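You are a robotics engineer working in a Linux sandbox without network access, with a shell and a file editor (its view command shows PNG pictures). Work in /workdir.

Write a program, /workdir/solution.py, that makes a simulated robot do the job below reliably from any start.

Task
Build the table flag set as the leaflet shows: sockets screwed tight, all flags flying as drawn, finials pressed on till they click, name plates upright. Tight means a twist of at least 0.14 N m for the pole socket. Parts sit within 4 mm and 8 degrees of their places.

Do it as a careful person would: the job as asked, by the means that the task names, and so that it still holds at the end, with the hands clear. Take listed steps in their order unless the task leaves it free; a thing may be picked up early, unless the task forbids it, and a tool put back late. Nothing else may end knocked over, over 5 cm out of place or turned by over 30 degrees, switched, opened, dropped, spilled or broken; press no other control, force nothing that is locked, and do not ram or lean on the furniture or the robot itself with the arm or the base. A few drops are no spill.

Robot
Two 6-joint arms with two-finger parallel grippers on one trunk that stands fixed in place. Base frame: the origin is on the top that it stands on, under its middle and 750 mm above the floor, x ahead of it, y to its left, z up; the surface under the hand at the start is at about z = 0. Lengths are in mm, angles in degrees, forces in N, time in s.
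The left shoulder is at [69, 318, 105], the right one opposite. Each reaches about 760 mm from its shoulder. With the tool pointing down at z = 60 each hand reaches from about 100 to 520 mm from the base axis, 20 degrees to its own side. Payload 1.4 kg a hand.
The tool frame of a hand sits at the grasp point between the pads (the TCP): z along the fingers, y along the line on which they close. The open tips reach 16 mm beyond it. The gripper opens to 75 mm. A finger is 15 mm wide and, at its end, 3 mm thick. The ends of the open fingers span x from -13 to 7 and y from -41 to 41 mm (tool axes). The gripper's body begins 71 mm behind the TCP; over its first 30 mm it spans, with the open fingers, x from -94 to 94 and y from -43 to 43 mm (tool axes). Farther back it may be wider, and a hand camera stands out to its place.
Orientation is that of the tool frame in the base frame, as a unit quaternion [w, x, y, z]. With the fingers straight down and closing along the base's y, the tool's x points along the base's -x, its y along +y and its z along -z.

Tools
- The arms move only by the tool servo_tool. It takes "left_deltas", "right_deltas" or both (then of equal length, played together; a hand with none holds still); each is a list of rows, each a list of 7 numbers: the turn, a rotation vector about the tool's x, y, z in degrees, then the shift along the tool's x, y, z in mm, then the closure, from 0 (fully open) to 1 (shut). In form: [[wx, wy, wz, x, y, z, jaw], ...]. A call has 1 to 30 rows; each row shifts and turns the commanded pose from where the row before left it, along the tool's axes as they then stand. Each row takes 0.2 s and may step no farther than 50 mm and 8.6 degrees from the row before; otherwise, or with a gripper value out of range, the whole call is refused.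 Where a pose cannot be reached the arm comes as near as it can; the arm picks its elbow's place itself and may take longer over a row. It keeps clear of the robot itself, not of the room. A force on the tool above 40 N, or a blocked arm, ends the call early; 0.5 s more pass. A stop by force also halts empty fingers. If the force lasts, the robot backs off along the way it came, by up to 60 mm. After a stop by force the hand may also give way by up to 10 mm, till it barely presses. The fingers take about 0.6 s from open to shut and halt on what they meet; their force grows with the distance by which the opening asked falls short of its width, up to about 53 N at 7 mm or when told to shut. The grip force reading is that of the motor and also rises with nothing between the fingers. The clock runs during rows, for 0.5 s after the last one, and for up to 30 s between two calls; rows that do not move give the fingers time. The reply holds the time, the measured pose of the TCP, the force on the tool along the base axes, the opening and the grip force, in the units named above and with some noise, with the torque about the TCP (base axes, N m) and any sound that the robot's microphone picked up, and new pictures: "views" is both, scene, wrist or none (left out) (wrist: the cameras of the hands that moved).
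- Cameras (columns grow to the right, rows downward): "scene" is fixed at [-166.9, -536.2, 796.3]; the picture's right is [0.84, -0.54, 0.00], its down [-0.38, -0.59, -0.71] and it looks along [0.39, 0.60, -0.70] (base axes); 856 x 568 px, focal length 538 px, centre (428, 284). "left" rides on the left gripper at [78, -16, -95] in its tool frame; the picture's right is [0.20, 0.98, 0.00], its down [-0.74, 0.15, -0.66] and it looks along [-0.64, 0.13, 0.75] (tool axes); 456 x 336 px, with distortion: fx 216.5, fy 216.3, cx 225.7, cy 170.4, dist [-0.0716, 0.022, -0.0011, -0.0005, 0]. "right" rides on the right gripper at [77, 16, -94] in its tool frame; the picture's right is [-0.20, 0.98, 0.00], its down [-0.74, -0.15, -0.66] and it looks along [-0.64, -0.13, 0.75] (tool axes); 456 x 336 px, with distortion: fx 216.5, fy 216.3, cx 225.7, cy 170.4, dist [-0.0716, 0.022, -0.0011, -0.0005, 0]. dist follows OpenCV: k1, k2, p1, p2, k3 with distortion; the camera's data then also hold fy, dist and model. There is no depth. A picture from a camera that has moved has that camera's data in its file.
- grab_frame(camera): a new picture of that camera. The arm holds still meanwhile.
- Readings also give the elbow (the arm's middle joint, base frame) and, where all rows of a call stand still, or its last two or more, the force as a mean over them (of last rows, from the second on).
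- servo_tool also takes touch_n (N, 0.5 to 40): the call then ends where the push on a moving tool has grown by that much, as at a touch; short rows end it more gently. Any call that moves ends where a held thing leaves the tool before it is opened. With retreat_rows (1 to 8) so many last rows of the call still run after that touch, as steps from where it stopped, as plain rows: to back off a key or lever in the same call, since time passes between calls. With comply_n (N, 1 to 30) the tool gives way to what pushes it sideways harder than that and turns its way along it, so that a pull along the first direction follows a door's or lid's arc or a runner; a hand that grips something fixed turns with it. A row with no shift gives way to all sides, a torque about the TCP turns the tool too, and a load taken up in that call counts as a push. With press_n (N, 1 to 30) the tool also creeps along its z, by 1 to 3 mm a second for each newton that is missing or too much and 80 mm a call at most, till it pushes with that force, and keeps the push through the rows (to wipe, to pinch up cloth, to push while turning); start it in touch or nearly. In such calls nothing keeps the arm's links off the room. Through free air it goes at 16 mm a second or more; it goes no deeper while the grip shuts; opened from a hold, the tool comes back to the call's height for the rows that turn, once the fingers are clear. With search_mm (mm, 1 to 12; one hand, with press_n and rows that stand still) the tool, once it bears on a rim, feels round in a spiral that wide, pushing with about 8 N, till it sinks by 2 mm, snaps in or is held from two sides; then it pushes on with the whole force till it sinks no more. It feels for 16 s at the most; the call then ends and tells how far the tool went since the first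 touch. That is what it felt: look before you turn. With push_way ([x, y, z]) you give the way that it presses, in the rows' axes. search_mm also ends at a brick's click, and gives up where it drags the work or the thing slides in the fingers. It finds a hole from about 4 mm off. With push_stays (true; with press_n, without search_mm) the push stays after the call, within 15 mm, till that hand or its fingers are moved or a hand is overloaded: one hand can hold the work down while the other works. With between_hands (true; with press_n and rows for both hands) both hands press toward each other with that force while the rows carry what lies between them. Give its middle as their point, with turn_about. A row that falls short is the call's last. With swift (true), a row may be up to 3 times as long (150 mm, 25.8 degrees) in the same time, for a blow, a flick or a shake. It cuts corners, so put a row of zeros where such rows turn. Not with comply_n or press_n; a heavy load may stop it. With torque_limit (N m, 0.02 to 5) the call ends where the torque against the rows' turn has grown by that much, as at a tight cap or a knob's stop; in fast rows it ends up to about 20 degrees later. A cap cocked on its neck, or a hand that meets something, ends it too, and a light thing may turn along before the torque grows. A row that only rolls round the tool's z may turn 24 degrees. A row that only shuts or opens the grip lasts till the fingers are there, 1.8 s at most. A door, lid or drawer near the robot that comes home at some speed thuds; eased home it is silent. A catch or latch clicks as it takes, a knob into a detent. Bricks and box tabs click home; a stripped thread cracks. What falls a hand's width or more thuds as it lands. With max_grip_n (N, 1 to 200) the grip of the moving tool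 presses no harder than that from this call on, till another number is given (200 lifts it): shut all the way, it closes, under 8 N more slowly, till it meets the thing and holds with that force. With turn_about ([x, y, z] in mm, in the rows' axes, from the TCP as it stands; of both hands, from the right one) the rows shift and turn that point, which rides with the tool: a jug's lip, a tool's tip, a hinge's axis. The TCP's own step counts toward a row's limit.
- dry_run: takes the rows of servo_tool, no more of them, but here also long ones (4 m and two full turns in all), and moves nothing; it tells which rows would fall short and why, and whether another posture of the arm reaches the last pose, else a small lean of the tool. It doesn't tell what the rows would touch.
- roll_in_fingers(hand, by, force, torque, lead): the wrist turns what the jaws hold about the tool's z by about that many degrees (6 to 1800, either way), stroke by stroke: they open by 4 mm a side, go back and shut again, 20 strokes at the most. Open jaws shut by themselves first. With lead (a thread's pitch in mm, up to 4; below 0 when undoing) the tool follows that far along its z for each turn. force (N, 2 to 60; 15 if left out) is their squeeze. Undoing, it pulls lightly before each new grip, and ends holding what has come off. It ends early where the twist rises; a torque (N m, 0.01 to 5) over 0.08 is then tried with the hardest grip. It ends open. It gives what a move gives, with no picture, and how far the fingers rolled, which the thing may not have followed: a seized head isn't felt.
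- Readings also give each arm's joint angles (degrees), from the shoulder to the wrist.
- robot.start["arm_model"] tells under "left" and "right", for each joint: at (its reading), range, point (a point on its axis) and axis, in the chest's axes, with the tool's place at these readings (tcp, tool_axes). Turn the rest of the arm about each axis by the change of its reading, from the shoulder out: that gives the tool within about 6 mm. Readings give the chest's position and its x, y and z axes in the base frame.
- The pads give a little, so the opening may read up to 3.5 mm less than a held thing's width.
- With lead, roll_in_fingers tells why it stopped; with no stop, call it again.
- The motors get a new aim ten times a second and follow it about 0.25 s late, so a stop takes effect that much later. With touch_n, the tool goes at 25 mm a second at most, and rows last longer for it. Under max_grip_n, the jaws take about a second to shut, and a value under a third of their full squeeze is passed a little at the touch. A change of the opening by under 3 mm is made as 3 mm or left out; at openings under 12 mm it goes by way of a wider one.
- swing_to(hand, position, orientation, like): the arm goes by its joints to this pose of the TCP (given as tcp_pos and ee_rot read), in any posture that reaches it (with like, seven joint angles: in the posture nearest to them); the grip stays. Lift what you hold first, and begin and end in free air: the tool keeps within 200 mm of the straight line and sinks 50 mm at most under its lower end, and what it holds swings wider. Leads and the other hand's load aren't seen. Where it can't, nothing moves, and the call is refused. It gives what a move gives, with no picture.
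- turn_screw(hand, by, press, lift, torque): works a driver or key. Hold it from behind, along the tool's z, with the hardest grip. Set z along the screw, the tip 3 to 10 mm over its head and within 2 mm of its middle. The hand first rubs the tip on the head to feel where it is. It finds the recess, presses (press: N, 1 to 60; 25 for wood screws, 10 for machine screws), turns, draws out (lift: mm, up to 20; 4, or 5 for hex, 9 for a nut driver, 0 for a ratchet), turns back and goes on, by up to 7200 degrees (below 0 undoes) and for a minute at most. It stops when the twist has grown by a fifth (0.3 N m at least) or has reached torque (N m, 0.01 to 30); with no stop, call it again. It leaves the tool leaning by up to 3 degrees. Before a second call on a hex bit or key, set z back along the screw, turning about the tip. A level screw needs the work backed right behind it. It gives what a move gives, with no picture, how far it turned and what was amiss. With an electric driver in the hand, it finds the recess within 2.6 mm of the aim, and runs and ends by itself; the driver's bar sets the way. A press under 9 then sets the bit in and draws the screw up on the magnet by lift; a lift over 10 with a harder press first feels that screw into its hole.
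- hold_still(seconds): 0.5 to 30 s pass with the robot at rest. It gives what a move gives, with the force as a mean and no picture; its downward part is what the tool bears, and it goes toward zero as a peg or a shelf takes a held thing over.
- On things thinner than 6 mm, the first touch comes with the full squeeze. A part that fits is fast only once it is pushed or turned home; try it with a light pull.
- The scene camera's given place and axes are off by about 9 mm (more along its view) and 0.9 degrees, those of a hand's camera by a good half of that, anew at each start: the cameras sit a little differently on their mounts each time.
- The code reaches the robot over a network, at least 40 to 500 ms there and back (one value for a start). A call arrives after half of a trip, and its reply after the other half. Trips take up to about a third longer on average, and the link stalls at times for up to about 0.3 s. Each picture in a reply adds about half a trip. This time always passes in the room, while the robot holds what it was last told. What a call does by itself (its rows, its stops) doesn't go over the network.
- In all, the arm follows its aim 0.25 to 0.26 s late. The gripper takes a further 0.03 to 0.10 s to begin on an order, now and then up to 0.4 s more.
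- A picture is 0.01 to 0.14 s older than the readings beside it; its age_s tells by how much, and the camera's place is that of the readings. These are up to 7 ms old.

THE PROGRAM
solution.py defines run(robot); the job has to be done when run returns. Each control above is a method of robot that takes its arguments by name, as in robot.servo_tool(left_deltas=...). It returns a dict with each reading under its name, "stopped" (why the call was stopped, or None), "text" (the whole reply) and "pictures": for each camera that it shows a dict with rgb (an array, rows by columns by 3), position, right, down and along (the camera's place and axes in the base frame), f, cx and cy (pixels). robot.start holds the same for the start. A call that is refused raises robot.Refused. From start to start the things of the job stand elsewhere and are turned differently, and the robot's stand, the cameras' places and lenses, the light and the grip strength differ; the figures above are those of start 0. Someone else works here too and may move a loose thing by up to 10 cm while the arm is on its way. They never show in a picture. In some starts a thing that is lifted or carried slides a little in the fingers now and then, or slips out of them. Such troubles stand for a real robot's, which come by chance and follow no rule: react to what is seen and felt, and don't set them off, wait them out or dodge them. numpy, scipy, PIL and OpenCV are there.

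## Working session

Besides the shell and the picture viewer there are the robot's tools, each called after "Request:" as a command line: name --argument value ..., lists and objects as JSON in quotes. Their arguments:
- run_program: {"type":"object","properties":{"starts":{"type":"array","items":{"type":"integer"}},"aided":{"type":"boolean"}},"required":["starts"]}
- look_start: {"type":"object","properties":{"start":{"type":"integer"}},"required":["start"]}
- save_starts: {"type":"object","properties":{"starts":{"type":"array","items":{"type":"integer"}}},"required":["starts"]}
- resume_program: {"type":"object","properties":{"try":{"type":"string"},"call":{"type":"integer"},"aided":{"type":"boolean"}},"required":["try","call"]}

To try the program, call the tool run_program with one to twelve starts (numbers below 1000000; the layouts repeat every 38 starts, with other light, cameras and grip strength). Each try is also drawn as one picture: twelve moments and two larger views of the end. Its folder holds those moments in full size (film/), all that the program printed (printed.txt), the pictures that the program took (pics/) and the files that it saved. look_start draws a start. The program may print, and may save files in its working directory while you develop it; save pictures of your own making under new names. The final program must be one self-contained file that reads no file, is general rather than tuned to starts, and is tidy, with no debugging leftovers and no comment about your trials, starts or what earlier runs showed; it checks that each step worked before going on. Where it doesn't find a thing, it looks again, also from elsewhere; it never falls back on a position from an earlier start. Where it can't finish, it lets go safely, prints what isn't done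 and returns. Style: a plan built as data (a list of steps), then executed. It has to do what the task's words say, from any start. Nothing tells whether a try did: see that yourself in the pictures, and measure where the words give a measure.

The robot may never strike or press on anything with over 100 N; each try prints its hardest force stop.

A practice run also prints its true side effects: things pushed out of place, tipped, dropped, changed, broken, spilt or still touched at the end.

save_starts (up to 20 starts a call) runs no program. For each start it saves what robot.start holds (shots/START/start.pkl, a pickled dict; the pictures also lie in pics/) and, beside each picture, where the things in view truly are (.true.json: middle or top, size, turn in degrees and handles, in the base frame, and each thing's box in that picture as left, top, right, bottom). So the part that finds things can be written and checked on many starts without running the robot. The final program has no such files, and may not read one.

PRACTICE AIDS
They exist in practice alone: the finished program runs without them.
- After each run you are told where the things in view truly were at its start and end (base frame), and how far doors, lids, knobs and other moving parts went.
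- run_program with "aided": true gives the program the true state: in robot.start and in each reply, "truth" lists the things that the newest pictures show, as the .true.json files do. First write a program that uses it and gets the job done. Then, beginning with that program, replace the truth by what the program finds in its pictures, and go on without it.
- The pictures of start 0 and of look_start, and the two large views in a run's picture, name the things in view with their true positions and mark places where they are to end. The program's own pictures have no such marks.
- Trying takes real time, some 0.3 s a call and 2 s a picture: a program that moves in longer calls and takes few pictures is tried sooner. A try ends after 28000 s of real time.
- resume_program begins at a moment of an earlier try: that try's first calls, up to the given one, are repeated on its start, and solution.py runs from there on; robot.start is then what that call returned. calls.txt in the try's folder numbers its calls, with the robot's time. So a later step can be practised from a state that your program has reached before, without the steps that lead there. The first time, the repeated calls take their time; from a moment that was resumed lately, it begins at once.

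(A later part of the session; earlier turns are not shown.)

```bash
cd /workdir; ./seg.sh 033_start42 62 32; echo; ./seg.sh 033_start43 81 32 | tail -18; ./seg.sh 033_start44 345 50 | tail -22
```

```text
== ck 62 clock 130 cpu 11 next 0 find the parts
## find the parts 0
== ck 62 clock 130 cpu 27 next 0 screw the China socket tight
## screw the China socket tight 0
socket scores 0.47 0.50 (known 0.47 0.50), 6.0 mm from where it was, lean 9
socket scores 0.49 0.46 (known 0.49 0.46), 1.3 mm from where it was, lean 6
move: right cost 0.2 w 17.3 grasp at [ 3.54 -0.95 35.57] tilt 8 goal [337.05 -62.24 23.31] lean 0
confirmed 0.50 0.47 [ 0. 0.1 0.48 0.36 0.3 -0.26]
pick miss [-0.89 -1.18 -1.38 -0.29 0.02 0.03]
TROUBLE at call 79 []
screw the China socket tight: the fingers missed the socket (31.5)
== ck 80 clock 205 cpu 31 next 0 screw the office socket tight
## screw the office socket tight 0
socket scores 0.88 0.92 (known 0.58 0.62), 11.7 mm from where it was, lean 90
socket scores 0.86 0.92 (known 0.52 0.58), 11.9 mm from where it was, lean 90
move: left cost 5.4 w 17.3 grasp at [-9.01 -2.42 38.37] tilt 52 goal [ 337.48 -167.24 23.33] lean 0
confirmed 0.44 0.88 [-0.12 -0.11 -0.24 2.95 2.06 0.22]
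pick miss [-0.17 0.94 -1.25 -0.09 -0.05 -0.21]
in hand: width 17.2 support 0.93 n 142 [ 0.02 -0.21 0.69 -0.9 0.49 0.1 ] [0.15 0.11 0.51 0.43 0.27 0.92]
move: left cost 2.2 w 17.3 grasp at [-6.64 -1.9 37.43] tilt 52 goal [ 337.48 -167.24 23.33] lean 0
in hand: width 17.2 support 0.93 n 148 [-0.08 -0.01 0.19 0.95 2.22 0.18] [0.15 0.11 0.52 0.42 0.24 0.92]
base seen 0.77 0.80 [-0.76 -1.06 -0.96] [ 0.06 -0.44 -0.11]
in hand: width 17.2 support 0.97 n 150 [ 0.14 -0.18 1.23 0.03 -0.17 0.05] [0.13 0.11 0.5 0.42 0.24 0.91]
base seen 0.73 0.79 [ 1.08 -0.22 0.6 ] [0.07 0.04 0.01]
peck [0. 0.] above [-0.72 -0.13 -2.39] reached [-0.49 -0.38 -7.88] [-0.49 -0.38 -7.88] [-0.3 4. 1.4]
pushed to [-0.57 -0.81 25.41]
stroke right 27 0.0
base seen 0.58 0.73 [-2.31 0.36 -0.58] [ 0.06 0.02 -0.01]
TROUBLE at call 118 []
screw the office socket tight: the socket doesn't screw onto its stud
== ck 120 clock 314 cpu 34 next 0 screw the Germany socket tight
## screw the Germany socket tight 0

in hand: width 16.6 support 0.95 n 190 [-0.12 -0.1 0.16 0.03 -0.31 0.37] [0.23 0.09 0.19 0.19 0.27 0.86]
move: left cost 0.0 w 17.3 grasp at [ 4.28 -0.12 34.76] tilt 15 goal [392.24 59.28 23.15] lean 0
in hand: width 16.4 support 0.87 n 193 [-0.31 -0.05 -1.28 -0.02 -0.92 -0.01] [0.23 0.08 0.19 0.2 0.27 0.88]
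base seen 0.41 0.67 [0.54 0.63 2.07] [-0.17 0.18 -0.03]
in hand: width 16.4 support 0.87 n 192 [-0.22 -0.04 0.14 0.04 -0.05 0.24] [0.23 0.09 0.19 0.2 0.28 0.88]
base seen 0.38 0.56 [ 1.5 0.8 -1.66] [ 0.01 -0.01 0.18]
peck [0. 0.] above [-0.32 -0.45 2.9 ] reached [ 0.27 -0.36 -1.25] [ 0.41 -0.24 -1.29] [ 2.5 -2.1 3.6]
peck [1. 0.5] above [0.99 0.79 2.24] reached [ 1.11 0.29 -1.07] [ 0.96 -0.22 -1.22] [-1. 0. 1.]
in hand: width 16.4 support 0.88 n 193 [-0.04 -0.02 0.18 -0.19 -0.25 -0.22] [0.24 0.09 0.19 0.2 0.27 0.88]
side view 0.72 n 186 [ 1.01 -0.22 -2.92] way [ 0.11 -0.99 0.1 ]
in hand: width 16.4 support 0.87 n 305 [ 0.31 0.02 -0.21 -0.05 0.06 0.08] [0.19 0.08 0.16 0.2 0.23 0.88]
base seen 0.30 0.63 [-1.97 -0.77 1.78] [ 0.05 -0.13 -0.19]
peck [0. 0.] above [-0.19 -0.32 3.77] reached [ 0.83 -0.46 -7.03] [ 0.83 -0.46 -7.03] [ 2.7 -2. 1.1]
pushed to [ 1.65 -0.86 23.98]
stroke left 27 11.999999999999972
base seen 0.55 0.86 [ 0.71 2.25 -2.18] [0.22 0.08 0.45]
TROUBLE at call 144 []
screw the China socket tight: the socket doesn't screw onto its stud
pick miss [0.11 0.75 0.87 0.09 0.03 0.11]
in hand: width 16.5 support 0.96 n 179 [-2.27 -0.19 0.41 0.21 0.15 -0.2 ] [0.25 0.08 0.33 0.19 0.27 0.89]
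move: left cost 0.0 w 17.3 grasp at [-0.42 -0.74 34.59] tilt 0 goal [355.56 128.65 21.29] lean 0
in hand: width 16.5 support 0.84 n 182 [-0.67 -0.12 0.79 -0.21 -0.23 0.18] [0.26 0.08 0.34 0.2 0.28 0.9 ]
base seen 0.65 0.88 [ 1.67 -1.56 1.06] [ 0.37 -0.2 -0.18]
in hand: width 16.5 support 0.83 n 182 [-0.05 0.04 0.02 0.24 -0.04 0.25] [0.25 0.09 0.34 0.2 0.29 0.9 ]
base seen 0.64 0.82 [ 0.18 -0.57 -0.28] [-0.28 -0.02 -0.21]
peck [0. 0.] above [-0.17 0.06 3.51] reached [-0.85 -1.27 -6.71] [-0.85 -1.27 -6.71] [ 2.2 -0.3 4.6]
pushed to [-1.14 -0.83 27.33]
stroke left 27 0.0
base seen 0.61 0.83 [ 0.38 1.52 -0.34] [0.16 0.02 0.24]
TROUBLE at call 429 ['stops so far: 1']
screw the Germany socket tight: the socket doesn't screw onto its stud
== ck 431 clock 1011 cpu 81 next 0 screw the office socket tight
## screw the office socket tight 1
socket scores 0.20 0.88 (known 0.20 0.88), 2.6 mm from where it was, lean 0
socket scores 0.33 0.88 (known 0.33 0.88), 1.9 mm from where it was, lean 0
base seen 0.52 0.72 [-1.41 -0.58 1.86] [-0.06 -0.19 0.02]
in seat? socket -2.4466394008435444 [-0.21 -0.18 -2.48]
in seat? socket -2.4466394008435444 [-0.21 -0.18 -2.48]
stroke left 27 0.0
base seen 0.60 0.81 [-0.16 0.1 -1.16] [-0.08 0.41 0.31]
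```

```bash
cd /workdir; cat > cl.py <<'EOF'
import pickle,sys,numpy as np
def load(run):
    L=[c for c in pickle.load(open(f'/workdir/runs/{run}/log.pkl','rb'))['calls'] if c[0]!='dry_run']
    return L
def show(run,ns,first=0):
    L=load(run)
    for n in ns:
        name,k,r=L[n-1-first]; h='left' if 'left_deltas' in k or k.get('hand')=='left' else 'right'
        rows=k.get(h+'_deltas',[])
        print(run,n,name[:5],h,len(rows),'jaw',round(rows[-1][6],2) if rows else '',{a:b for a,b in k.items() if 'deltas' not in a and a not in('hand','like','position','orientation')},'t',r['clock'],'z',r[h+'_tcp_pos'][2],'w',r[h+'_gripper_width'],'g',r[h+'_grasp_force'],'F',r[h+'_wrist_force'],r['stopped'] or '',r.get('heard') or '')
if __name__=='__main__': show(sys.argv[1],[int(a) for a in sys.argv[2:]])
EOF
python - <<'EOF'
from cl import *
show('033_start40',[128,255,379,501]); show('033_start41',[122,126,129,130]); show('033_start42',[78,118,344,357,368]); show('033_start43',[144,184,403,419]); show('033_start44',[429,1337]); show('033_start45',[76,92,250,586,602])
EOF
```

```text
033_start40 128 servo left 2 jaw 1.0 {'max_grip_n': 20} t 364.4 z 57.3 w 0.0 g 25.4 F [1.9, -1.4, -0.3]  
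033_start40 255 servo left 2 jaw 1.0 {'max_grip_n': 20} t 754.4 z 61.8 w 17.3 g 16.5 F [0.1, -0.9, 0.1]  
033_start40 379 servo right 2 jaw 1.0 {'max_grip_n': 20} t 1139.3 z 55.8 w 16.6 g 16.3 F [-0.3, -0.1, -0.2]  
033_start40 501 servo left 2 jaw 1.0 {'max_grip_n': 20} t 1531.8 z 55.9 w 17.3 g 17.9 F [-0.5, 0.7, 0.1]  
033_start41 122 servo right 2 jaw 0.59 {} t 326.9 z 56.9 w 31.5 g 0.0 F [-4.3, -2.4, -2.0]  
033_start41 126 servo right 27 jaw 1.0 {'torque_limit': 0.15} t 344.6 z 56.2 w 16.4 g 20.3 F [-6.4, -4.5, -0.4]  
033_start41 129 servo right 5 jaw 0.59 {} t 353.4 z 55.9 w 31.5 g 0.2 F [0.8, 0.2, -0.7]  
033_start41 130 servo right 2 jaw 1.0 {'max_grip_n': 20} t 354.8 z 56.0 w 26.2 g 20.2 F [0.2, -0.3, -0.3]  
033_start42 78 servo right 2 jaw 1.0 {'max_grip_n': 25} t 202.4 z 36.6 w 25.3 g 21.9 F [-1.2, -0.5, 2.8]  
033_start42 118 servo right 2 jaw 1.0 {'max_grip_n': 20} t 310.4 z 56.9 w 26.5 g 16.8 F [0.4, 0.0, 0.3]  
033_start42 344 servo right 2 jaw 1.0 {'max_grip_n': 20} t 943.2 z 58.4 w 26.5 g 16.8 F [0.4, 0.0, 0.4]  
033_start42 357 servo right 2 jaw 1.0 {'max_grip_n': 20} t 978.6 z 57.3 w 26.5 g 16.9 F [0.4, -0.2, 0.7]  
033_start42 368 servo right 2 jaw 1.0 {'max_grip_n': 20} t 999.7 z 57.6 w 26.5 g 16.5 F [-1.0, -0.2, -0.4]  
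033_start43 144 servo left 2 jaw 1.0 {'max_grip_n': 20} t 357.1 z 56.6 w 26.5 g 19.3 F [2.5, -0.8, 0.5]  
033_start43 184 servo left 2 jaw 1.0 {'max_grip_n': 25} t 459.2 z 31.7 w 27.0 g 23.2 F [1.3, -2.8, 2.6]  
033_start43 403 servo left 2 jaw 1.0 {'max_grip_n': 20} t 1061.1 z 56.3 w 27.0 g 17.9 F [-1.0, 0.2, 0.0]  
033_start43 419 servo left 2 jaw 1.0 {'max_grip_n': 20} t 1098.4 z 55.4 w 26.5 g 18.6 F [-1.4, 1.6, 0.1]  
033_start44 429 servo left 2 jaw 1.0 {'max_grip_n': 20} t 1007.8 z 56.6 w 26.4 g 16.5 F [-0.9, -0.2, 0.3]  
033_start44 1337 servo left 2 jaw 1.0 {'max_grip_n': 20} t 2693.1 z 55.3 w 26.6 g 16.5 F [-0.2, -0.2, -0.6]  
033_start45 76 servo right 2 jaw 1.0 {'max_grip_n': 25} t 225.4 z 35.3 w 26.4 g 22.8 F [-1.9, -1.0, 1.0]  
033_start45 92 servo right 2 jaw 1.0 {'max_grip_n': 25} t 276.1 z 34.1 w 26.4 g 24.0 F [0.1, 0.7, 4.0]  
033_start45 250 servo right 2 jaw 1.0 {'max_grip_n': 20} t 753.5 z 55.5 w 27.0 g 18.9 F [-0.3, 0.5, -0.1]  
033_start45 586 servo right 2 jaw 1.0 {'max_grip_n': 20} t 1740.7 z 29.0 w 17.1 g 17.5 F [-0.8, 1.4, 5.1]  
033_start45 602 servo right 2 jaw 1.0 {'max_grip_n': 15} t 1783.4 z 17.8 w 63.2 g 13.0 F [2.0, 1.3, 4.5]  
```

```bash
cd /workdir; python - <<'EOF'
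from vv import *
ims=[]
print(calls('033_start40')[28:45])
for run,c,half in (('033_start40',calls('033_start40')[36],150),('033_start40',calls('033_start40')[37],150),('031_start1',690,120),('031_start1',709,120)):
    v=vload(run,c); b=[t for t in v.things if t.kind is BASE][0]
    ims.append(shot(v,b.at(-95,0,18),half,600,[b],f'{c}'))
cv2.imwrite('v/a.png',mont(ims,2))
EOF
```

```text
[65, 67, 69, 71, 73, 81, 83, 85, 93, 110, 126, 131, 133, 136, 144, 146, 154]
```

View /workdir/v/a.png

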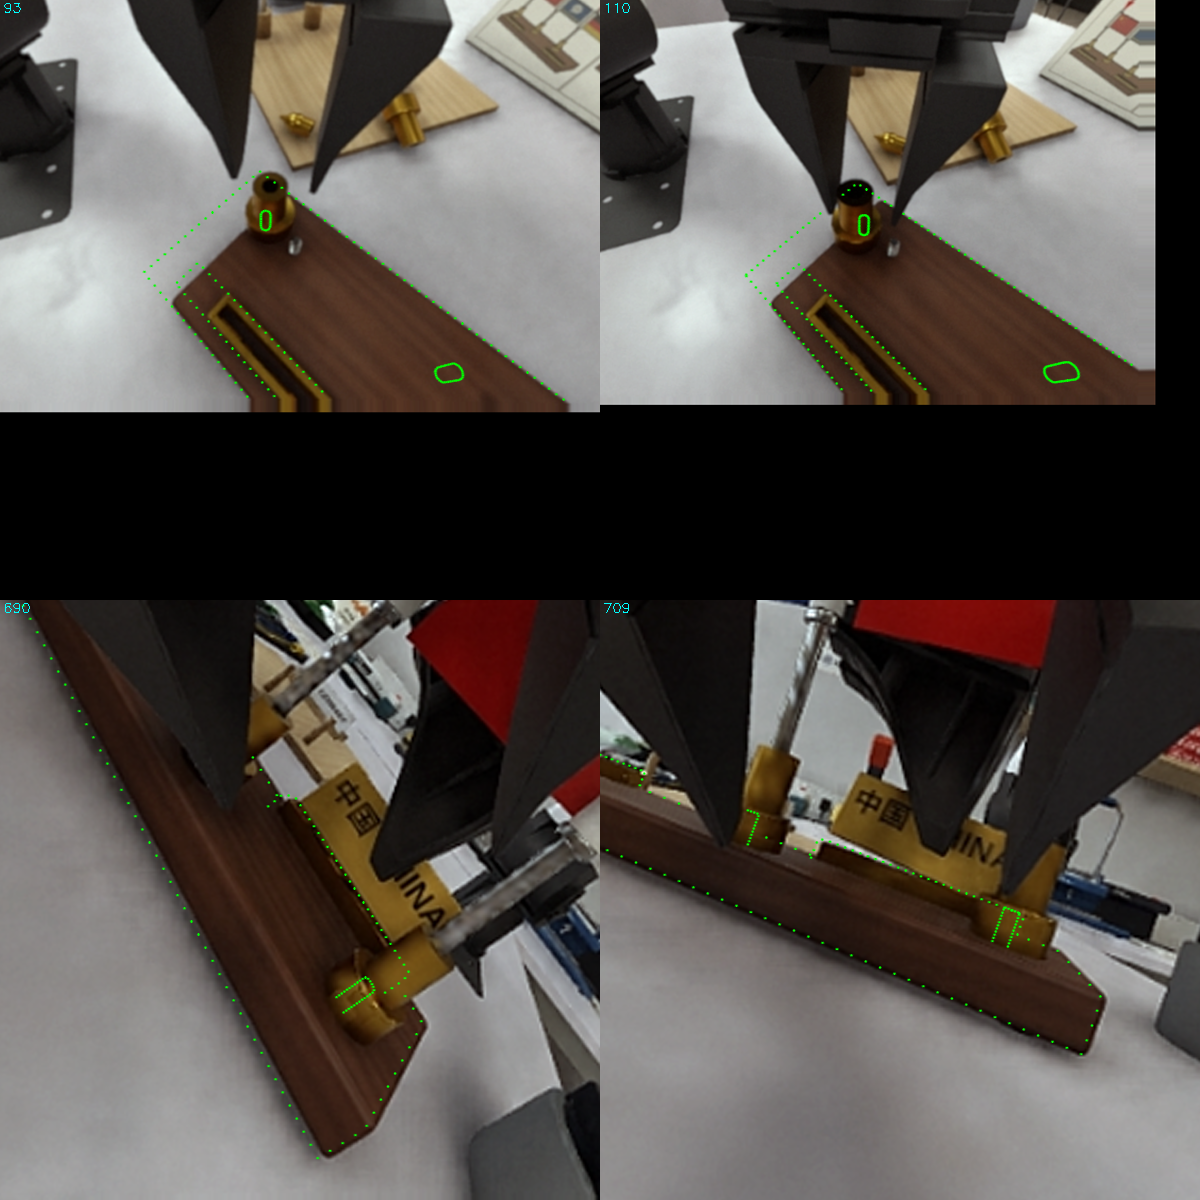

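```bash
cd /workdir; cat shapefit.py | head -40; sed -n '/^class Outline/,$p' src/d_vision.py; sed -n '/^class Solid/,/^class Kind/p' src/b_shapes.py
```

```text
from S import *
def hull_dist(corners,T,view,px):
    c=carry(inverse(view.camera)@T,corners)
    if c[:,2].min()<20: c=clip_near(c)
    u=to_pixels(c); r=u[cv2.convexHull(u.astype(np.float32),returnPoints=False)[:,0]]
    n=unit(np.roll(r,-1,0)-r)[:,::-1]*(1,-1)
    return (px@n.T-(r*n).sum(1)).max(1)
def shape_step(make,p,sig,p0,items,reach=2,blur=.7):
    """items: dicts views,T,prior,slack,(blockers),(sway). Returns new p; updates T."""
    sol=make(p); sols=[make(p+.2*np.eye(len(p))[k]) for k in range(len(p))]
    H=np.diag(1/sig**2); g=-(p-p0)/sig**2; back=[]; E=[]
    for it in items:
        A=[];B=[];r=[];w=[]; nv=len(it['views'])
        for iv,v in enumerate(it['views']):
            o=trace(sol,it['T'],v,it.get('blockers',()))
            if len(o.points)<4: continue
            find_edges(o,sol,v,reach); b=o.strengths*np.exp(-.5*(o.edges/blur)**2); e=(b*o.edges).sum(1)/(b.sum(1)+1e-9)
            J=np.zeros((len(e),len(p)))
            for i in set(o.piece):
                m=o.piece==i; d0=hull_dist(sol[i].corners,it['T'],v,o.pixels[m])
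                for k in range(len(p)):
                    if not np.allclose(sols[k][i].corners,sol[i].corners): J[m,k]=-(hull_dist(sols[k][i].corners,it['T'],v,o.pixels[m])-d0)/.2
            mo=outline_motion(o,it['T'],v,it['T'][:3,3]); bb=np.zeros((len(e),6+3*nv)); bb[:,:6]=mo; bb[:,6+3*iv:9+3*iv]=mo[:,:3]
            A.append(J);B.append(bb);r.append(e);w.append(b.sum(1)/(b.sum(1)+.15))
        if not A: continue
        A,B,r,w=map(np.concatenate,(A,B,r,w)); W=np.r_[1/np.array(it['slack'],float)**2,[1/it.get('sway',.01)**2]*(3*nv)]
        N=np.linalg.inv((B.T*w)@B+np.diag(W)); gb=(B.T*w)@r-W*np.r_[offset(it['T'],it['prior']),np.zeros(3*nv)]; C=(A.T*w)@B
        H+=(A.T*w)@A-C@N@C.T; g+=(A.T*w)@r-C@N@gb; back.append((it,N,gb,C)); E.append(np.sqrt((w*r*r).sum()/w.sum()))
    d=np.linalg.solve(H,g)
    for it,N,gb,C in back: it['T']=nudge(it['T'],(N@(gb-C.T@d))[:6])
    return p+d,np.sqrt(np.diag(np.linalg.inv(H))),np.mean(E)
def draw(v,things,s=3,roi=None,blockers=(),rot=True,pad=12,bright=1):
    im=v.rgb[...,::-1]; im=np.clip(im*float(bright),0,255).astype(np.uint8); os=[trace(sol,T,v,blockers).pixels for sol,T in things]; px=np.concatenate(os+[np.zeros((0,2))])
    if roi=='auto':
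        if len(px)<3: return None
        c=(px.min(0)+px.max(0))/2; h=np.ptp(px,axis=0).max()/2+pad; n=s; s=n/(2*h); M=np.array([[s,0,-(c[0]-h)*s],[0,s,-(c[1]-h)*s]]); size=(n,n)
    else:
        x0,y0,x1,y1=roi or (0,0,*FRAME); M=np.array([[s,0,-x0*s],[0,s,-y0*s]],float); size=(int((x1-x0)*s),int((y1-y0)*s))
    im=cv2.warpAffine(im,M,size,flags=cv2.INTER_CUBIC)
    for u in px@M[:,:2].T+M[:,2]:
class Outline:
    """Points on a thing's outline in one view, and the picture's edges that lie across each."""
    points: np.ndarray
    pixels: np.ndarray
    normals: np.ndarray
    piece: np.ndarray
    edges: np.ndarray = None
    strengths: np.ndarray = None


def trace(solids, T, view, blockers):
    """The part of the outline of solids at pose T that the view can show."""
    to_camera = inverse(view.camera) @ T
    found = []
    for index, solid in enumerate(solids):
        corners = carry(to_camera, solid.corners)
        if solid.colour is None or corners[:, 2].max() < 25:
            continue
        if corners[:, 2].min() < 20:
            corners = clip_near(corners)
        ring = corners[cv2.convexHull(to_pixels(corners).astype(np.float32), returnPoints=False)[:, 0]]
        flat = to_pixels(ring)
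        sides = np.roll(flat, -1, 0) - flat
        ends = np.cumsum(length(sides))
        along = np.arange(0.7, ends[-1], np.clip(ends[-1] / 60, 1.5, 7))
        side = np.searchsorted(ends, along)
        share = (1 - (ends[side] - along) / length(sides[side]))[:, None]
        pixels = flat[side] + share * sides[side]
        depth = 1 / ((1 - share) / ring[side, 2:] + share / np.roll(ring, -1, 0)[side, 2:])
        found.append(np.column_stack([pixels, depth, unit(sides[side])[:, ::-1] * (1, -1), np.full(len(side), index)]))
    found = np.concatenate(found + [np.zeros((0, 6))])
    found = found[(np.abs(found[:, :2] - CENTRE) < CENTRE - 3).all(1)]
    found = found[view.real[found[:, 1].astype(int), found[:, 0].astype(int)]]
    pixels, depth, normals, piece = found[:, :2], found[:, 2], found[:, 3:5], found[:, 5].astype(int)
    rays = to_rays(np.stack([pixels + 2.5 * normals, pixels - 2.5 * normals, pixels + 0.8 * normals]))
    keep = np.ones(len(found), bool)
    eye = inverse(to_camera)
    for index, solid in enumerate(solids):
        alike = np.array([other.colour == solid.colour != "rim" for other in solids])[piece]
        keep &= (solid.entry(eye[:3, 3], rays[2] @ eye[:3, :3].T) >= np.where(alike, np.inf, depth - 0.5)) | (piece == index)
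    if keep.any():
        keep &= (view.depth(rays[:2], blockers) > depth - 2).all(0)
    return Outline(carry(eye, rays_at(pixels, depth)[keep]), pixels[keep], normals[keep], piece[keep])


def rays_at(pixels, depth):
    return to_rays(pixels) * depth[:, None]


def clip_near(corners, near=20.0):
    """The corners of what is left of a convex piece beyond the camera's near plane."""
    front, behind = corners[corners[:, 2] >= near][:, None], corners[corners[:, 2] < near][None]
    cuts = front + (behind - front) * (front[..., 2:] - near) / (front[..., 2:] - behind[..., 2:])
    return np.concatenate([front[:, 0], cuts.reshape(-1, 3)])


def find_edges(outline, solids, view, reach):
    """Notes the four likeliest edges across each outline point, weighed by the colours beside them."""
    steps = np.arange(-reach - 3, reach + 3.1, 0.5)
    across = outline.pixels[:, None] + outline.normals[:, None] * steps[:, None]
    along = outline.normals[:, None, ::-1] * (0.8, -0.8)
    profile = sum(sample(view.rgb, across + k * along).astype(np.float32) for k in (-1, 0, 1)) / 3
    slope = length(profile[:, 7:-5] - profile[:, 5:-7])
    level = length(profile[:, 6:-6]) + 60
    strength = slope / (slope + 0.06 * level)
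    colours = np.array([solid.colour or "" for solid in solids])[outline.piece]
    for colour in set(colours) & set(COLOURS):
        rows = colours == colour
        share = likeness(profile[rows] * view.gains, colour)
        inside, outside = np.maximum(share[:, :-12], share[:, 3:-9]), (share[:, 12:] + share[:, 10:-2]) / 2
        strength[rows] *= (0.12 + 0.88 * inside) * (1 - (0 if colour == "pale" else 0.8) * outside)
    before, here, after = slope[:, :-2], slope[:, 1:-1], slope[:, 2:]
    peaks = np.where((here > before) & (here >= after), strength[:, 1:-1], 0)
    places = steps[7:-7] + 0.25 * (before - after) / np.minimum(before + after - 2 * here, -1e-6)
    best = np.argsort(-peaks, 1)[:, :4]
    outline.strengths = np.take_along_axis(peaks, best, 1)
    outline.edges = np.where(outline.strengths > 0, np.take_along_axis(places, best, 1), 0)


def outline_motion(outline, T, view, centre):
    """How far each outline point moves across its edge (pixels) for each part of a nudge of T round the centre."""
    world = carry(T, outline.points)
    local = carry(inverse(view.camera), world)
    pull = np.column_stack([outline.normals, -(outline.normals * local[:, :2]).sum(1) / local[:, 2]])
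    pull = (pull * FOCAL / local[:, 2:]) @ view.camera[:3, :3].T
    return np.column_stack([pull, np.radians(np.cross(world - centre, pull))])


@dataclass
class Fit:
    pose: np.ndarray
    support: float = 0.0
    count: int = 0
    spread: np.ndarray = None


def fit_outline(solids, start, views, slack, blockers=(), reaches=(6, 3, 2), prior=None, pivot=(0, 0, 0)):
    """Moves solids from the start pose till their outline lies on the pictures' edges.

    slack is how far (mm and degrees, outer axes, round the pivot) the pose may be from the prior.
    The fit's support is the share of the outline that lies on an edge."""
    T, prior, about = start, start if prior is None else prior, shift(*pivot)
    weights = np.concatenate([1 / np.asarray(slack, float) ** 2, np.repeat([1 / view.sway ** 2 for view in views], 3)])
    state, result = np.zeros(len(weights)), Fit(start, spread=np.asarray(slack, float))
    for reach in reaches:
        rows, edges, strengths = [], [], []
        for k, view in enumerate(views):
            outline = trace(solids, T, view, blockers)
            if len(outline.points) < 4:
                continue
            find_edges(outline, solids, view, reach + (1 if len(views) > 1 else 0))
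            motion = outline_motion(outline, T, view, (T @ about)[:3, 3])
            rows.append(np.zeros((len(motion), len(weights))))
            rows[-1][:, :6], rows[-1][:, 6 + 3 * k:9 + 3 * k] = motion, motion[:, :3]
            edges.append(outline.edges)
            strengths.append(outline.strengths)
        if not rows:
            return Fit(T, spread=result.spread)
        rows, edges, strengths = map(np.concatenate, (rows, edges, strengths))
        away = np.concatenate([offset(T @ about, prior @ about), np.zeros(3 * len(views))])
        state[:6] = 0
        for blur in np.geomspace(reach / 1.6, max(0.45, reach / 5), 6):
            belief = strengths * np.exp(-0.5 * ((edges - (rows @ state)[:, None]) / blur) ** 2)
            trust = belief.sum(1) / (belief.sum(1) + 0.15)
            target = (belief * edges).sum(1) / (belief.sum(1) + 1e-9)
            weighted = rows.T * (trust / (1.5 * blur) ** 2)
            normal = weighted @ rows + np.diag(weights)
            state = np.linalg.solve(normal, weighted @ target - weights * away)
        T = nudge(T @ about, state[:6]) @ inverse(about)
        close = (strengths * np.exp(-0.5 * ((edges - (rows @ state)[:, None]) / 0.8) ** 2)).max(1)
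        result = Fit(T, float(np.minimum(close / 0.45, 1).mean()), len(rows), np.sqrt(np.diag(np.linalg.inv(normal))[:6]))
    return result


def best_shift(solids, T, views, reach):
    """The pose moved, by up to reach and without turning, to where the outline of the solids lies best on the views' edges."""
    steps = np.arange(-reach, reach + 0.1, reach / 20)
    moves = np.column_stack(grid(steps, steps, steps))
    worth = -0.06 * (length(moves) / reach) ** 2
    for view in views:
        bare = copy.copy(view)
        bare.covers = []
        outline = trace(solids, T, bare, ())
        if len(outline.points) > 8:
            middle = carry(T, outline.points).mean(0)
            slides = view.pixels(middle + moves) - view.pixels([middle])
            span = int(min(np.abs(slides).max(), 40)) + 1
            pixels = outline.pixels[:, None] + np.column_stack(grid(*[np.arange(-span, span + 1)] * 2))[:, ::-1]
            across, along = (length(sample(view.rgb, pixels + way[:, None]).astype(np.float32) - sample(view.rgb, pixels - way[:, None]))
                             for way in (0.8 * outline.normals, outline.normals[:, ::-1] * (0.8, -0.8)))
            slope = np.maximum(across - along, 0)
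            votes = (slope / (slope + 0.08 * (length(sample(view.rgb, pixels).astype(np.float32)) + 60)) - 0.2) * sample(view.open, pixels) / 255
            scores = cv2.dilate(np.float32(votes.mean(0).reshape(2 * span + 1, -1)), np.ones((1 + 2 * (len(views) > 1),) * 2, np.uint8))
            worth += sample(cv2.GaussianBlur(scores, (0, 0), 0.6), (slides + span).reshape(len(steps), -1, 2)).ravel()
    return shift(*moves[worth.argmax()]) @ T
class Solid:
    """A convex piece of a thing, with the colour that the cameras should see on it."""

    def __init__(self, corners, colour=None):
        self.corners, self.colour = np.asarray(corners, float), colour
        planes = ConvexHull(self.corners).equations
        self.planes = planes[np.unique(planes.round(3), axis=0, return_index=True)[1]]
        self.low, self.high = self.corners.min(0), self.corners.max(0)
        self.middle = (self.low + self.high) / 2
        self.radius = length(self.corners - self.middle).max()

    def distance(self, points):
        """The distance of points from the piece, a little short near its edges; below 0 inside."""
        return (points @ self.planes[:, :3].T + self.planes[:, 3]).max(-1)

    def entry(self, eye, rays):
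        """How far along each ray the piece begins; infinite where the ray misses it."""
        rate = rays @ self.planes[:, :3].T
        reach = -(self.planes[:, :3] @ eye + self.planes[:, 3]) / np.where(np.abs(rate) < 1e-9, 1e-9, rate)
        first, last = np.where(rate < 0, reach, 0).max(-1), np.where(rate < 0, np.inf, reach).min(-1)
        return np.where(first < last, first, np.inf)

    def skin(self, count):
        """Points spread over the piece's surface, and their outward normals, each as long as the area it stands for."""
        hull, order = ConvexHull(self.corners), np.arange(count)
        a, b, c = self.corners[hull.simplices].transpose(1, 0, 2)
        areas = np.cumsum(length(np.cross(b - a, c - a))) / 2
        face = np.searchsorted(areas, (order + 0.5) / count * areas[-1])
        out, across = np.sqrt(order * 0.7549 % 1)[:, None], (order * 0.5698 % 1)[:, None]
        points = a[face] + out * (b[face] - a[face] + across * (c[face] - b[face]))
        return points, hull.equations[face, :3] * areas[-1] / count

    def balls(self):
        """Spheres (x, y, z, radius) that fill the piece's box."""
        half = (self.high - self.low) / 2
        radius = half.min()
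        spans = [np.linspace(-h + radius, h - radius, int(np.ceil(2 * (h - radius) / max(1.5 * radius, 9) - 0.2)) + 1) for h in half]
        centres = np.column_stack(grid(*spans)) + self.middle
        return np.column_stack([centres, np.full(len(centres), radius)])


def box(xs, ys, zs, colour=None):
    return Solid(np.column_stack(grid(xs, ys, zs)), colour)


def lathe(profile, colour=None, at=(0, 0)):
    """A round piece from (height, radius) pairs."""
    angles = np.radians(np.arange(0, 360, 20))
    return Solid([(at[0] + 1.01 * r * np.cos(a), at[1] + 1.01 * r * np.sin(a), z) for z, r in profile for a in angles], colour)


def rim(height, radius):
    return lathe([(height - 0.03, radius), (height + 0.03, radius)], "rim")


class Kind:
```

```bash
cd /workdir; cat > t30.py <<'EOF'
from vv import *
from shapefit import shape_step
import os
def make(p):
    X_,Y_,top,b,b0,sx,sy,st,tt,tr=p
    body=Solid([(sx_*(X_-dx),sy_*(Y_-dy),z) for sx_ in(1,-1) for sy_ in(1,-1) for z,dx,dy in((0,b0,b0),(b0,0,b0),(b0,b0,0),(top-b,0,b),(top-b,b,0),(top,b,b))],"mahogany")
    return [body]+[lathe([(21,tr),(tt,tr)],"steel",at) for at in STUDS]+[box((x-sx,x+sx),(y-sy,y+sy),(22,st),"brass") for x,y in SLOTS]
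items=[]
for run in ('033_start41','033_start42','033_start43','033_start44','033_start45','031_start1','030_start1','026_start1'):
    cs=[c for c in calls(run) if c>90 and (run!='033_start41' or c<420)]
    n=0
    for c in cs[::max(1,len(cs)//45)]:
        v=vload(run,c); b=[t for t in v.things if t.kind is BASE][0]; oth=[t for t in v.things if t is not b and t.kind is not LEAFLET]
        f=fit_thing(BASE,b.pose,[v],oth,(2,2,1,.3,.3,.6),(5,3,2))
        o=trace(BASE.solids,f.pose,v,())
        if f.support>.65 and len(o.points)>60 and length(b.middle()-v.camera[:3,3])<300:
            items.append(dict(views=[v],T=f.pose,prior=f.pose,slack=(3,3,3,.5,.5,.6),blockers=[p for t in oth if t.distance([b.middle()])[0]<220 for p in t.pieces()],sup=f.support)); n+=1
    print(run,n,end='; ')
p0=np.array([165,45,22,2.5,2,49,7,29,32.5,2.8]); sig=np.array([.05,.05,.1,2,2,2,1,3,2,.5]); p=p0.copy()
for r in (4,3,3,2,2,2):
    p,s,e=shape_step(make,p,sig,p0,items,r,max(.7,r/3)); print(p.round(2),round(e,3))
print(s.round(2))
sol=make(p); sups=[fit_outline(sol,it['T'],it['views'],(2,2,1,.3,.3,.6),it['blockers'],(3,2)).support for it in items]
print(np.mean([it['sup'] for it in items]),np.mean(sups), np.mean([offset(it['T'],it['prior']) for it in items],0))
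EOF
python t30.py
```

```text
033_start41 22; 033_start42 33; 033_start43 46; 033_start44 36; 033_start45 25; 031_start1 11; 030_start1 6; 026_start1 7; [165.    44.6   21.34   2.72   1.6   48.97   6.78  28.66  32.57   2.66] 0.957
[165.04  44.55  21.11   2.89   1.85  48.83   6.61  28.76  32.65   2.62] 0.493
[165.05  44.57  21.11   2.99   2.11  48.71   6.5   28.83  32.65   2.58] 0.393
[165.04  44.6   21.12   3.05   2.16  48.61   6.45  28.95  32.51   2.59] 0.358
[165.05  44.61  21.11   3.06   2.12  48.53   6.44  28.98  32.34   2.6 ] 0.342
[165.06  44.62  21.09   3.06   2.08  48.46   6.43  28.99  32.17   2.61] 0.337
[0.03 0.02 0.06 0.07 0.08 0.03 0.01 0.05 0.08 0.02]
0.8186863819746113 0.8010906115481442 [-0.07  0.01 -0.57 -0.   -0.03 -0.02]
```

```bash
cd /workdir; python - <<'EOF'
s=open('t30.py').read()
s=s.replace("X_,Y_,top,b,b0,sx,sy,st,tt,tr=p","X_,Y_,top,b,b0,sx,sy,st,tt,tr,ix,iy=p")
s=s.replace('''(22,st),"brass") for x,y in SLOTS]''','''(21,st-.1),None) for x,y in SLOTS]+[box((x-sx,x+sx),(y-sy,y+sy),(st-.05,st),"brass") for x,y in SLOTS]+[box((x-ix,x+ix),(y-iy,y+iy),(st+.05,st+.1),"rim") for x,y in SLOTS]''')
s=s.replace("p0=np.array([165,45,22,2.5,2,49,7,29,32.5,2.8]); sig=np.array([.05,.05,.1,2,2,2,1,3,2,.5])","p0=np.array([164.7,44.7,21.7,3,2,49,6.6,29,32.5,2.7,46.5,3.4]); sig=np.array([.3,.3,.3,2,2,2,1,3,2,.5,1,1])")
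s=s.replace("for r in (4,3,3,2,2,2)","for r in (3,3,2,2,2,2,2)")
s+='''
import pickle; ims=[]
from shapefit import draw
for it in items[::len(items)//6][:6]:
    ims.append(draw(it['views'][0],[(sol,it['T'])],s=500,roi='auto',blockers=it['blockers']))
cv2.imwrite('v/a.png',mont(ims,3))
'''
open('t30.py','w').write(s)
EOF
python t30.py
```

```text
033_start41 22; 033_start42 33; 033_start43 46; 033_start44 36; 033_start45 25; 031_start1 11; 030_start1 6; 026_start1 7; [164.62  44.42  20.81   2.45   1.42  48.91   6.64  28.94  32.67   2.63  46.59   3.39] 0.647
[164.57  44.35  20.39   2.05   1.48  48.82   6.66  28.97  32.83   2.59  46.6    3.4 ] 0.444
[164.55  44.35  20.31   1.89   1.63  48.75   6.65  28.98  32.97   2.6   46.51   3.46] 0.368
[164.59  44.36  20.3    1.84   1.68  48.7    6.65  28.99  33.11   2.6   46.41   3.49] 0.343
[164.62  44.37  20.31   1.8    1.73  48.66   6.65  29.02  33.24   2.61  46.31   3.52] 0.338
[164.65  44.38  20.34   1.77   1.79  48.63   6.65  29.08  33.35   2.61  46.22   3.53] 0.333
[164.66  44.39  20.36   1.74   1.81  48.61   6.66  29.12  33.43   2.61  46.14   3.53] 0.33
[0.04 0.02 0.08 0.08 0.09 0.03 0.01 0.06 0.09 0.02 0.03 0.01]
0.8186863819746113 0.8816510430459497 [-0.1  -0.04 -0.63  0.08 -0.02 -0.01]
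```

```bash
cd /workdir; python - <<'EOF'
from cl import *
import re
for run,lo,hi in (('033_start43',1200,1212),('033_start44',3175,3184),('033_start45',150,172),('033_start42',200,221)):
    L=load(run)
    for n in range(lo,hi):
        name,k,r=L[n-1]
        if 'torque_limit' in k:
            h='left' if 'left_deltas' in k else 'right'; p=L[n-2][2]
            print(run,n,k['torque_limit'],len(k[h+'_deltas']),np.round(k[h+'_deltas'][0][:3],1),'dt',round(r['clock']-p['clock'],1),'J6',round(r[h+'_joint angles'][6]-p[h+'_joint angles'][6],1),'g',r[h+'_grasp_force'],'T',p[h+'_wrist_torque'],r[h+'_wrist_torque'],r['stopped'])
EOF
grep -h "turned" runs/033_start43/printed.txt | awk '{print $2 ($4=="True"?"!":"")}' | tr '\n' ' ' | cut -c1-420; echo;  grep -h "turned" runs/033_start44/printed.txt | awk '{print $2 ($4=="True"?"!":"")}' | tr '\n' ' ' | cut -c1-300; echo; for s in 41 42 45; do grep -h "turned" runs/033_start$s/printed.txt | awk '{print $2 ($4=="True"?"!":"")}' | tr '\n' ' '; echo; done
```

```text
033_start43 1200 0.24 20 [ 1.4 -0.6  2.6] dt 4.6 J6 -23.7 g 50.9 T [-0.03, -0.12, -0.01] [-0.05, -0.1, -0.01] stopped in row 14 (left hand): the torque grew by the amount asked; the commanded pose is now the measured one
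033_start43 1205 0.24 20 [1.3 0.1 1.8] dt 4.7 J6 -24.1 g 50.7 T [0.02, 0.07, 0.0] [-0.07, -0.04, -0.02] stopped in row 14 (left hand): the torque grew by the amount asked; the commanded pose is now the measured one
033_start43 1210 0.24 20 [1.6 0.1 2.1] dt 4.0 J6 -23.7 g 50.9 T [-0.1, -0.03, 0.04] [-0.01, 0.01, -0.08] stopped in row 14 (left hand): the torque grew by the amount asked; the commanded pose is now the measured one
033_start44 3179 0.24 20 [ 0.5 -0.4  2.8] dt 4.2 J6 -17.1 g 58.0 T [-0.05, 0.05, -0.03] [-0.14, 0.01, -0.01] stopped in row 11 (left hand): the torque grew by the amount asked; the commanded pose is now the measured one
033_start45 154 0.15 27 [ 0.4 -0.   4.3] dt 9.9 J6 172.5 g 18.7 T [0.03, -0.07, 0.02] [0.02, 0.06, 0.11] None
033_start45 160 0.15 27 [0.4 0.3 4.3] dt 9.9 J6 172.9 g 19.1 T [0.0, -0.02, 0.01] [-0.17, 0.27, 0.14] None
033_start45 165 0.15 27 [ 0.4 -0.1  4.4] dt 7.2 J6 102.7 g 18.2 T [0.0, -0.11, 0.0] [-0.04, -0.16, -0.07] stopped in row 18 (right hand): the torque grew by the amount asked; the commanded pose is now the measured one
033_start45 170 0.24 20 [-0.3  0.6  2.5] dt 3.8 J6 12.1 g 49.9 T [0.01, -0.06, -0.04] [-0.03, -0.01, -0.15] stopped in row 9 (right hand): the torque grew by the amount asked; the commanded pose is now the measured one
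033_start42 203 0.15 26 [-0.5 -0.1  7.5] dt 8.6 J6 178.2 g 16.8 T [0.01, -0.08, 0.02] [0.03, 0.01, 0.12] None
033_start42 209 0.15 26 [-0.5  0.2  7.3] dt 9.0 J6 178.3 g 15.3 T [-0.08, 0.02, 0.0] [0.06, 0.05, 0.13] None
033_start42 214 0.15 26 [-0.1  0.1  7.4] dt 7.2 J6 148.5 g 17.6 T [0.0, -0.06, -0.03] [0.06, 0.01, -0.13] stopped in row 23 (right hand): the torque grew by the amount asked; the commanded pose is now the measured one
033_start42 219 0.24 20 [ 0.6 -0.4  2.4] dt 3.1 J6 9.6 g 59.0 T [-0.04, -0.12, 0.06] [-0.06, -0.2, -0.02] stopped in row 7 (right hand): the torque grew by the amount asked; the commanded pose is now the measured one
194 194 194 194 194 194 194 173! 7! 195 194 194 194 194 195 194 184! 15! 195 195 195 195 195 195 195 153! 24! 23! 23! 22! 23! 24! 23! 23! 23! 23! 24! 24! 23! 23! 24! 22! 22! 23! 23! 23! 24! 23! 24! 23! 24! 23! 24! 22! 23! 23! 23! 23! 23! 24! 24! 23! 24! 23! 23! 23! 23! 23! 24! 23! 23! 23! 23! 23! 23! 23! 22! 23! 23! 25! 23! 24! 23! 23! 24! 23! 23! 23! 24! 23! 22! 23! 23! 23! 24! 23! 23! 23! 23! 23! 23! 23! 23! 23! 23

195 194 194 195 195 195 195 143! 18! 17! 18! 18! 18! 17! 17! 17! 18! 17! 18! 17! 17! 18! 18! 17! 18! 18! 17! 17! 16! 17! 18! 17! 17! 17! 17! 18! 18! 18! 18! 18! 17! 17! 195 113! 18! 17! 18! 16! 18! 18! 18! 18! 18! 17! 18! 18! 17! 18! 18! 17! 17! 17! 18! 18! 17! 17! 18! 18! 18! 18! 17! 18! 17! 17! 18

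195 195 195 194 194 195 195 194 195 168! 10! 195 195 195 194 194 194 194 156! 25! 30! 1! 194 195 195 195 195 172! 40 3! 1! 
195 195 194 195 195 195 195 163! 9! 195 195 195 195 195 195 195 143! 17! 17! 16! 17! 16! 16! 
195 195 195 195 195 195 195 117! 12! 195 195 195 195 195 195 195 80! 11! 195 195 195 195 195 194 195 119! 38 89! 0! 
```

```bash
cd /workdir; cat > tt.py <<'EOF'
import pickle,glob
def truth_at(run,call):
    T=pickle.load(open(f'/workdir/runs/{run}/views/{call:04d}.pkl','rb'))['truth'] or []
    if not isinstance(T,list): T=sum([v if isinstance(v,list) else v['things'] for v in T.values()],[])
    return T
def vcalls(run): return sorted(int(f[-8:-4]) for f in glob.glob(f'/workdir/runs/{run}/views/*.pkl'))
def track(run,name,lo,hi,near=None):
    last=None
    for c in vcalls(run):
        if lo<=c<=hi:
            s=sorted({(*map(int,t['centre']),int(t['yaw']),int(t['tilt'])) for t in truth_at(run,c) if name in t['name'] and 'yaw' in t and (near is None or abs(t['centre'][0]-near[0])+abs(t['centre'][1]-near[1])<near[2])})
            if s and s!=last: print(c,*s,end='; '); last=s
    print()
EOF
python - <<'EOF'
from cl import *
from tt import *
import glob,os
for d in sorted(glob.glob('runs/033*')):
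    run=os.path.basename(d); print(run,[(i+1,r['heard']) for i,(n,k,r) in enumerate(load(run)) if r.get('heard')][:14],[(i+1,r['stopped'][:150]) for i,(n,k,r) in enumerate(load(run)) if r.get('stopped') and 'torque grew' not in r['stopped']][:5])
track('033_start43','socket',430,600,(403,67,15))
track('033_start41','socket',240,330)
track('033_start42','socket',220,310,(336,-170,15))
print(truth_at('033_start43',vcalls('033_start43')[-1]))
EOF
```

```text
033_start40 [] []
033_start41 [] []
033_start42 [] []
033_start43 [] []
033_start44 [] [(347, "stopped in row 10 (left hand): the arm was blocked (arm near the robot's body); the commanded pose is now the measured one")]
033_start45 [] []
439 (403, 67, 44, -11, 0); 460 (403, 67, 42, 162, 0); 476 (403, 67, 41, -161, 0); 
241 (289, 34, 19, 168, 0) (385, -84, 44, -121, 0); 243 (283, -108, 41, -143, 0) (289, 34, 19, 168, 0) (385, -84, 44, -121, 0); 250 (283, -108, 41, -143, 0) (290, 31, 48, 178, 1) (385, -84, 44, -121, 0); 253 (181, -134, 69, -37, 1) (283, -108, 41, -143, 0) (385, -84, 44, -121, 0); 255 (180, -134, 56, -37, 0) (283, -108, 41, -143, 0) (385, -84, 44, -121, 0); 264 (181, -132, 45, -38, 0) (283, -108, 41, -143, 0) (385, -84, 44, -120, 0); 281 (181, -132, 44, 112, 0) (283, -108, 41, -143, 0) (385, -84, 44, -120, 0); 297 (181, -132, 42, -68, 0) (283, -108, 41, -143, 0) (385, -84, 44, -120, 0); 313 (181, -132, 41, -34, 0) (283, -108, 41, -143, 0) (385, -84, 44, -120, 0); 326 (181, -132, 41, -38, 0) (283, -108, 41, -143, 0) (385, -84, 44, -120, 0); 
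224 (336, -170, 45, -179, 0); 249 (336, -170, 44, -37, 0); 265 (336, -170, 42, 143, 0); 281 (336, -170, 41, -174, 0); 
[{'name': 'flag set base', 'centre': [269.0, 94.0, 17.0], 'size': [330.0, 90.0, 33.0], 'yaw': 176.0, 'tilt': 0, 'foot_top_z': [0.0, 33.0]}, {'name': 'flag pole', 'centre': [288.0, 365.0, 87.0], 'size': [14.0, 14.0, 158.0], 'yaw': -90.0, 'tilt': 0, 'foot_top_z': [8.0, 166.0]}, {'name': 'chinese table flag', 'centre': [438.0, -270.0, 12.0], 'size': [98.0, 15.0, 60.0], 'yaw': 88.0, 'tilt': 90, 'foot_top_z': [1.0, 24.0]}, {'name': 'flag pole', 'centre': [348.0, 365.0, 87.0], 'size': [14.0, 14.0, 158.0], 'yaw': -90.0, 'tilt': 0, 'foot_top_z': [8.0, 166.0]}, {'name': 'office flag', 'centre': [303.0, -262.0, 37.0], 'size': [98.0, 15.0, 60.0], 'yaw': -106.0, 'tilt': 1, 'foot_top_z': [6.0, 68.0]}, {'name': 'flag pole', 'centre': [408.0, 365.0, 87.0], 'size': [14.0, 14.0, 158.0], 'yaw': -90.0, 'tilt': 0, 'foot_top_z': [8.0, 166.0]}, {'name': 'german table flag', 'centre': [209.0, -170.0, 6.0], 'size': [98.0, 15.0, 60.0], 'yaw': -154.0, 'tilt': 92, 'foot_top_z': [-7.0, 18.0]}, {'name': 'china name plate', 'centre': [340.0, -385.0, 25.0], 'size': [90.0, 4.0, 34.0], 'yaw': -1.0, 'tilt': 0, 'foot_top_z': [8.0, 42.0]}, {'name': 'germany name plate', 'centre': [341.0, -350.0, 25.0], 'size': [90.0, 4.0, 34.0], 'yaw': -1.0, 'tilt': 0, 'foot_top_z': [8.0, 42.0]}, {'name': 'pole socket', 'centre': [298.0, 74.0, 41.0], 'size': [28.0, 28.0, 38.0], 'yaw': 28.0, 'tilt': 0, 'foot_top_z': [22.0, 60.0]}, {'name': 'finial', 'centre': [280.0, 332.0, 16.0], 'size': [17.0, 17.0, 28.0], 'yaw': -44.0, 'tilt': 86, 'foot_top_z': [5.0, 28.0]}, {'name': 'pole socket', 'centre': [193.0, 82.0, 41.0], 'size': [28.0, 28.0, 38.0], 'yaw': 123.0, 'tilt': 0, 'foot_top_z': [22.0, 60.0]}, {'name': 'finial',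 'centre': [313.0, 249.0, 16.0], 'size': [17.0, 17.0, 28.0], 'yaw': 49.0, 'tilt': 86, 'foot_top_z': [5.0, 28.0]}, {'name': 'pole socket', 'centre': [403.0, 67.0, 41.0], 'size': [28.0, 28.0, 38.0], 'yaw': -161.0, 'tilt': 0, 'foot_top_z': [22.0, 60.0]}, {'name': 'finial', 'centre': [465.0, 337.0, 8.0], 'size': [17.0, 17.0, 28.0], 'yaw': -13.0, 'tilt': 106, 'foot_top_z': [-6.0, 22.0]}, {'name': 'leaflet', 'centre': [613.0, 100.0, 133.0], 'size': [420.0, 193.0, 265.0], 'yaw': -90.0, 'tilt': 0, 'foot_top_z': [0.0, 265.0]}]
```

```bash
cd /workdir; ./seg.sh 033_start45 62 20 | tail -17;  ./seg.sh 033_start43 146 22 | tail -20; python - <<'EOF'
from vv import *
ims=[]
for run,lim in (('033_start42',78),('033_start45',76),('033_start45',92),('033_start43',184)):
    cs=[c for c in calls(run) if c<lim]
    vl=vload(run,cs[-1]); t0=min([t for t in vl.things if t.kind is SOCKET],key=lambda t:length(t.middle()-vl.tool[:3,3]))
    for c in cs[-3:]:
        v=vload(run,c); ims.append(shot(v,t0.middle(),38,300,[t0],f'{run[-2:]} {c}'))
cv2.imwrite('v/a.png',mont(ims,6))
EOF
```

```text
## screw the China socket tight 0
socket scores 0.91 0.95 (known 0.91 0.95), 1.1 mm from where it was, lean 0
move: right cost 0.2 w 17.3 grasp at [ 1.13 4.22 31.04] tilt 15 goal [ 426.59 -157. 23.27] lean 0
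confirmed 0.94 0.96 [-0. 0.18 0.27 0.29 -0.13 -0.22]
pick miss [-0.23 -0.59 -0.87 -0.27 0.16 0.1 ]
TROUBLE at call 77 []
screw the China socket tight: the fingers missed the socket (31.3)
== ck 78 clock 229 cpu 35 next 0 screw the office socket tight
## screw the office socket tight 0
socket scores 0.85 0.95 (known 0.78 0.95), 0.4 mm from where it was, lean 0
move: right cost 0.2 w 17.3 grasp at [ 4.36 -0. 31.04] tilt 15 goal [ 321.59 -156.96 23. ] lean 0
confirmed 0.96 0.96 [-0.12 -0.22 0.23 0.13 -0.2 1.88]
pick miss [-1.74 -1.17 -1.01 -0.3 0.16 0.01]
TROUBLE at call 93 []
screw the office socket tight: the fingers missed the socket (31.3)
== ck 94 clock 280 cpu 39 next 0 screw the Germany socket tight
## screw the Germany socket tight 0
socket scores 0.76 0.87 (known 0.76 0.87), 0.9 mm from where it was, lean 83
move: left cost 13.4 w 17.3 grasp at [-11.9 3.19 36.31] tilt 75 goal [290. -40. 5.61] lean 22
confirmed 0.84 0.94 [-0.34 -0.26 0.05 -0.19 0.11 0.11]
pick miss [-0.17 -0.45 -1.93 -0.16 0.35 0.29]
in hand: width 17.3 support 0.84 n 195 [-0.08 0.04 0.05 -0.22 0.38 0.32] [0.2 0.13 0.07 0.21 0.17 0.95]
move: left cost 6.9 w 17.3 grasp at [-9.98 2.68 34.34] tilt 75 goal [290. -40. 5.61] lean 22
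the socket has slid in the fingers (0.58)
in hand: width 16.4 support 0.94 n 167 [ 0.17 0.16 -2.43 -0.2 -5.51 -0.08] [0.21 0.12 0.09 0.25 0.41 0.96]
set down miss [ 0.19 0.95 -0.79 0.29 0.27 0.06]
socket scores 0.82 0.96 (known 0.35 0.33), 8.8 mm from where it was, lean 0
socket scores 0.82 0.95 (known 0.43 0.39), 8.2 mm from where it was, lean 0
move: left cost 0.1 w 17.3 grasp at [ 0.75 2.81 32. ] tilt 0 goal [288.35 70.64 23.25] lean 0
confirmed 0.58 0.96 [-0.01 0.02 0.07 0.1 -0.07 0.35]
pick miss [ 0.61 0.03 -3.22 0.13 0.19 -0.05]
TROUBLE at call 185 []
screw the office socket tight: the fingers missed the socket (31.0)
== ck 186 clock 462 cpu 59 next 0 screw the Germany socket tight
## screw the Germany socket tight 0
socket scores 0.87 0.97 (known 0.87 0.97), 0.4 mm from where it was, lean 1
move: right cost 0.1 w 17.3 grasp at [ 2.91 -0. 32. ] tilt 0 goal [183.7 79.11 23.33] lean 0
```

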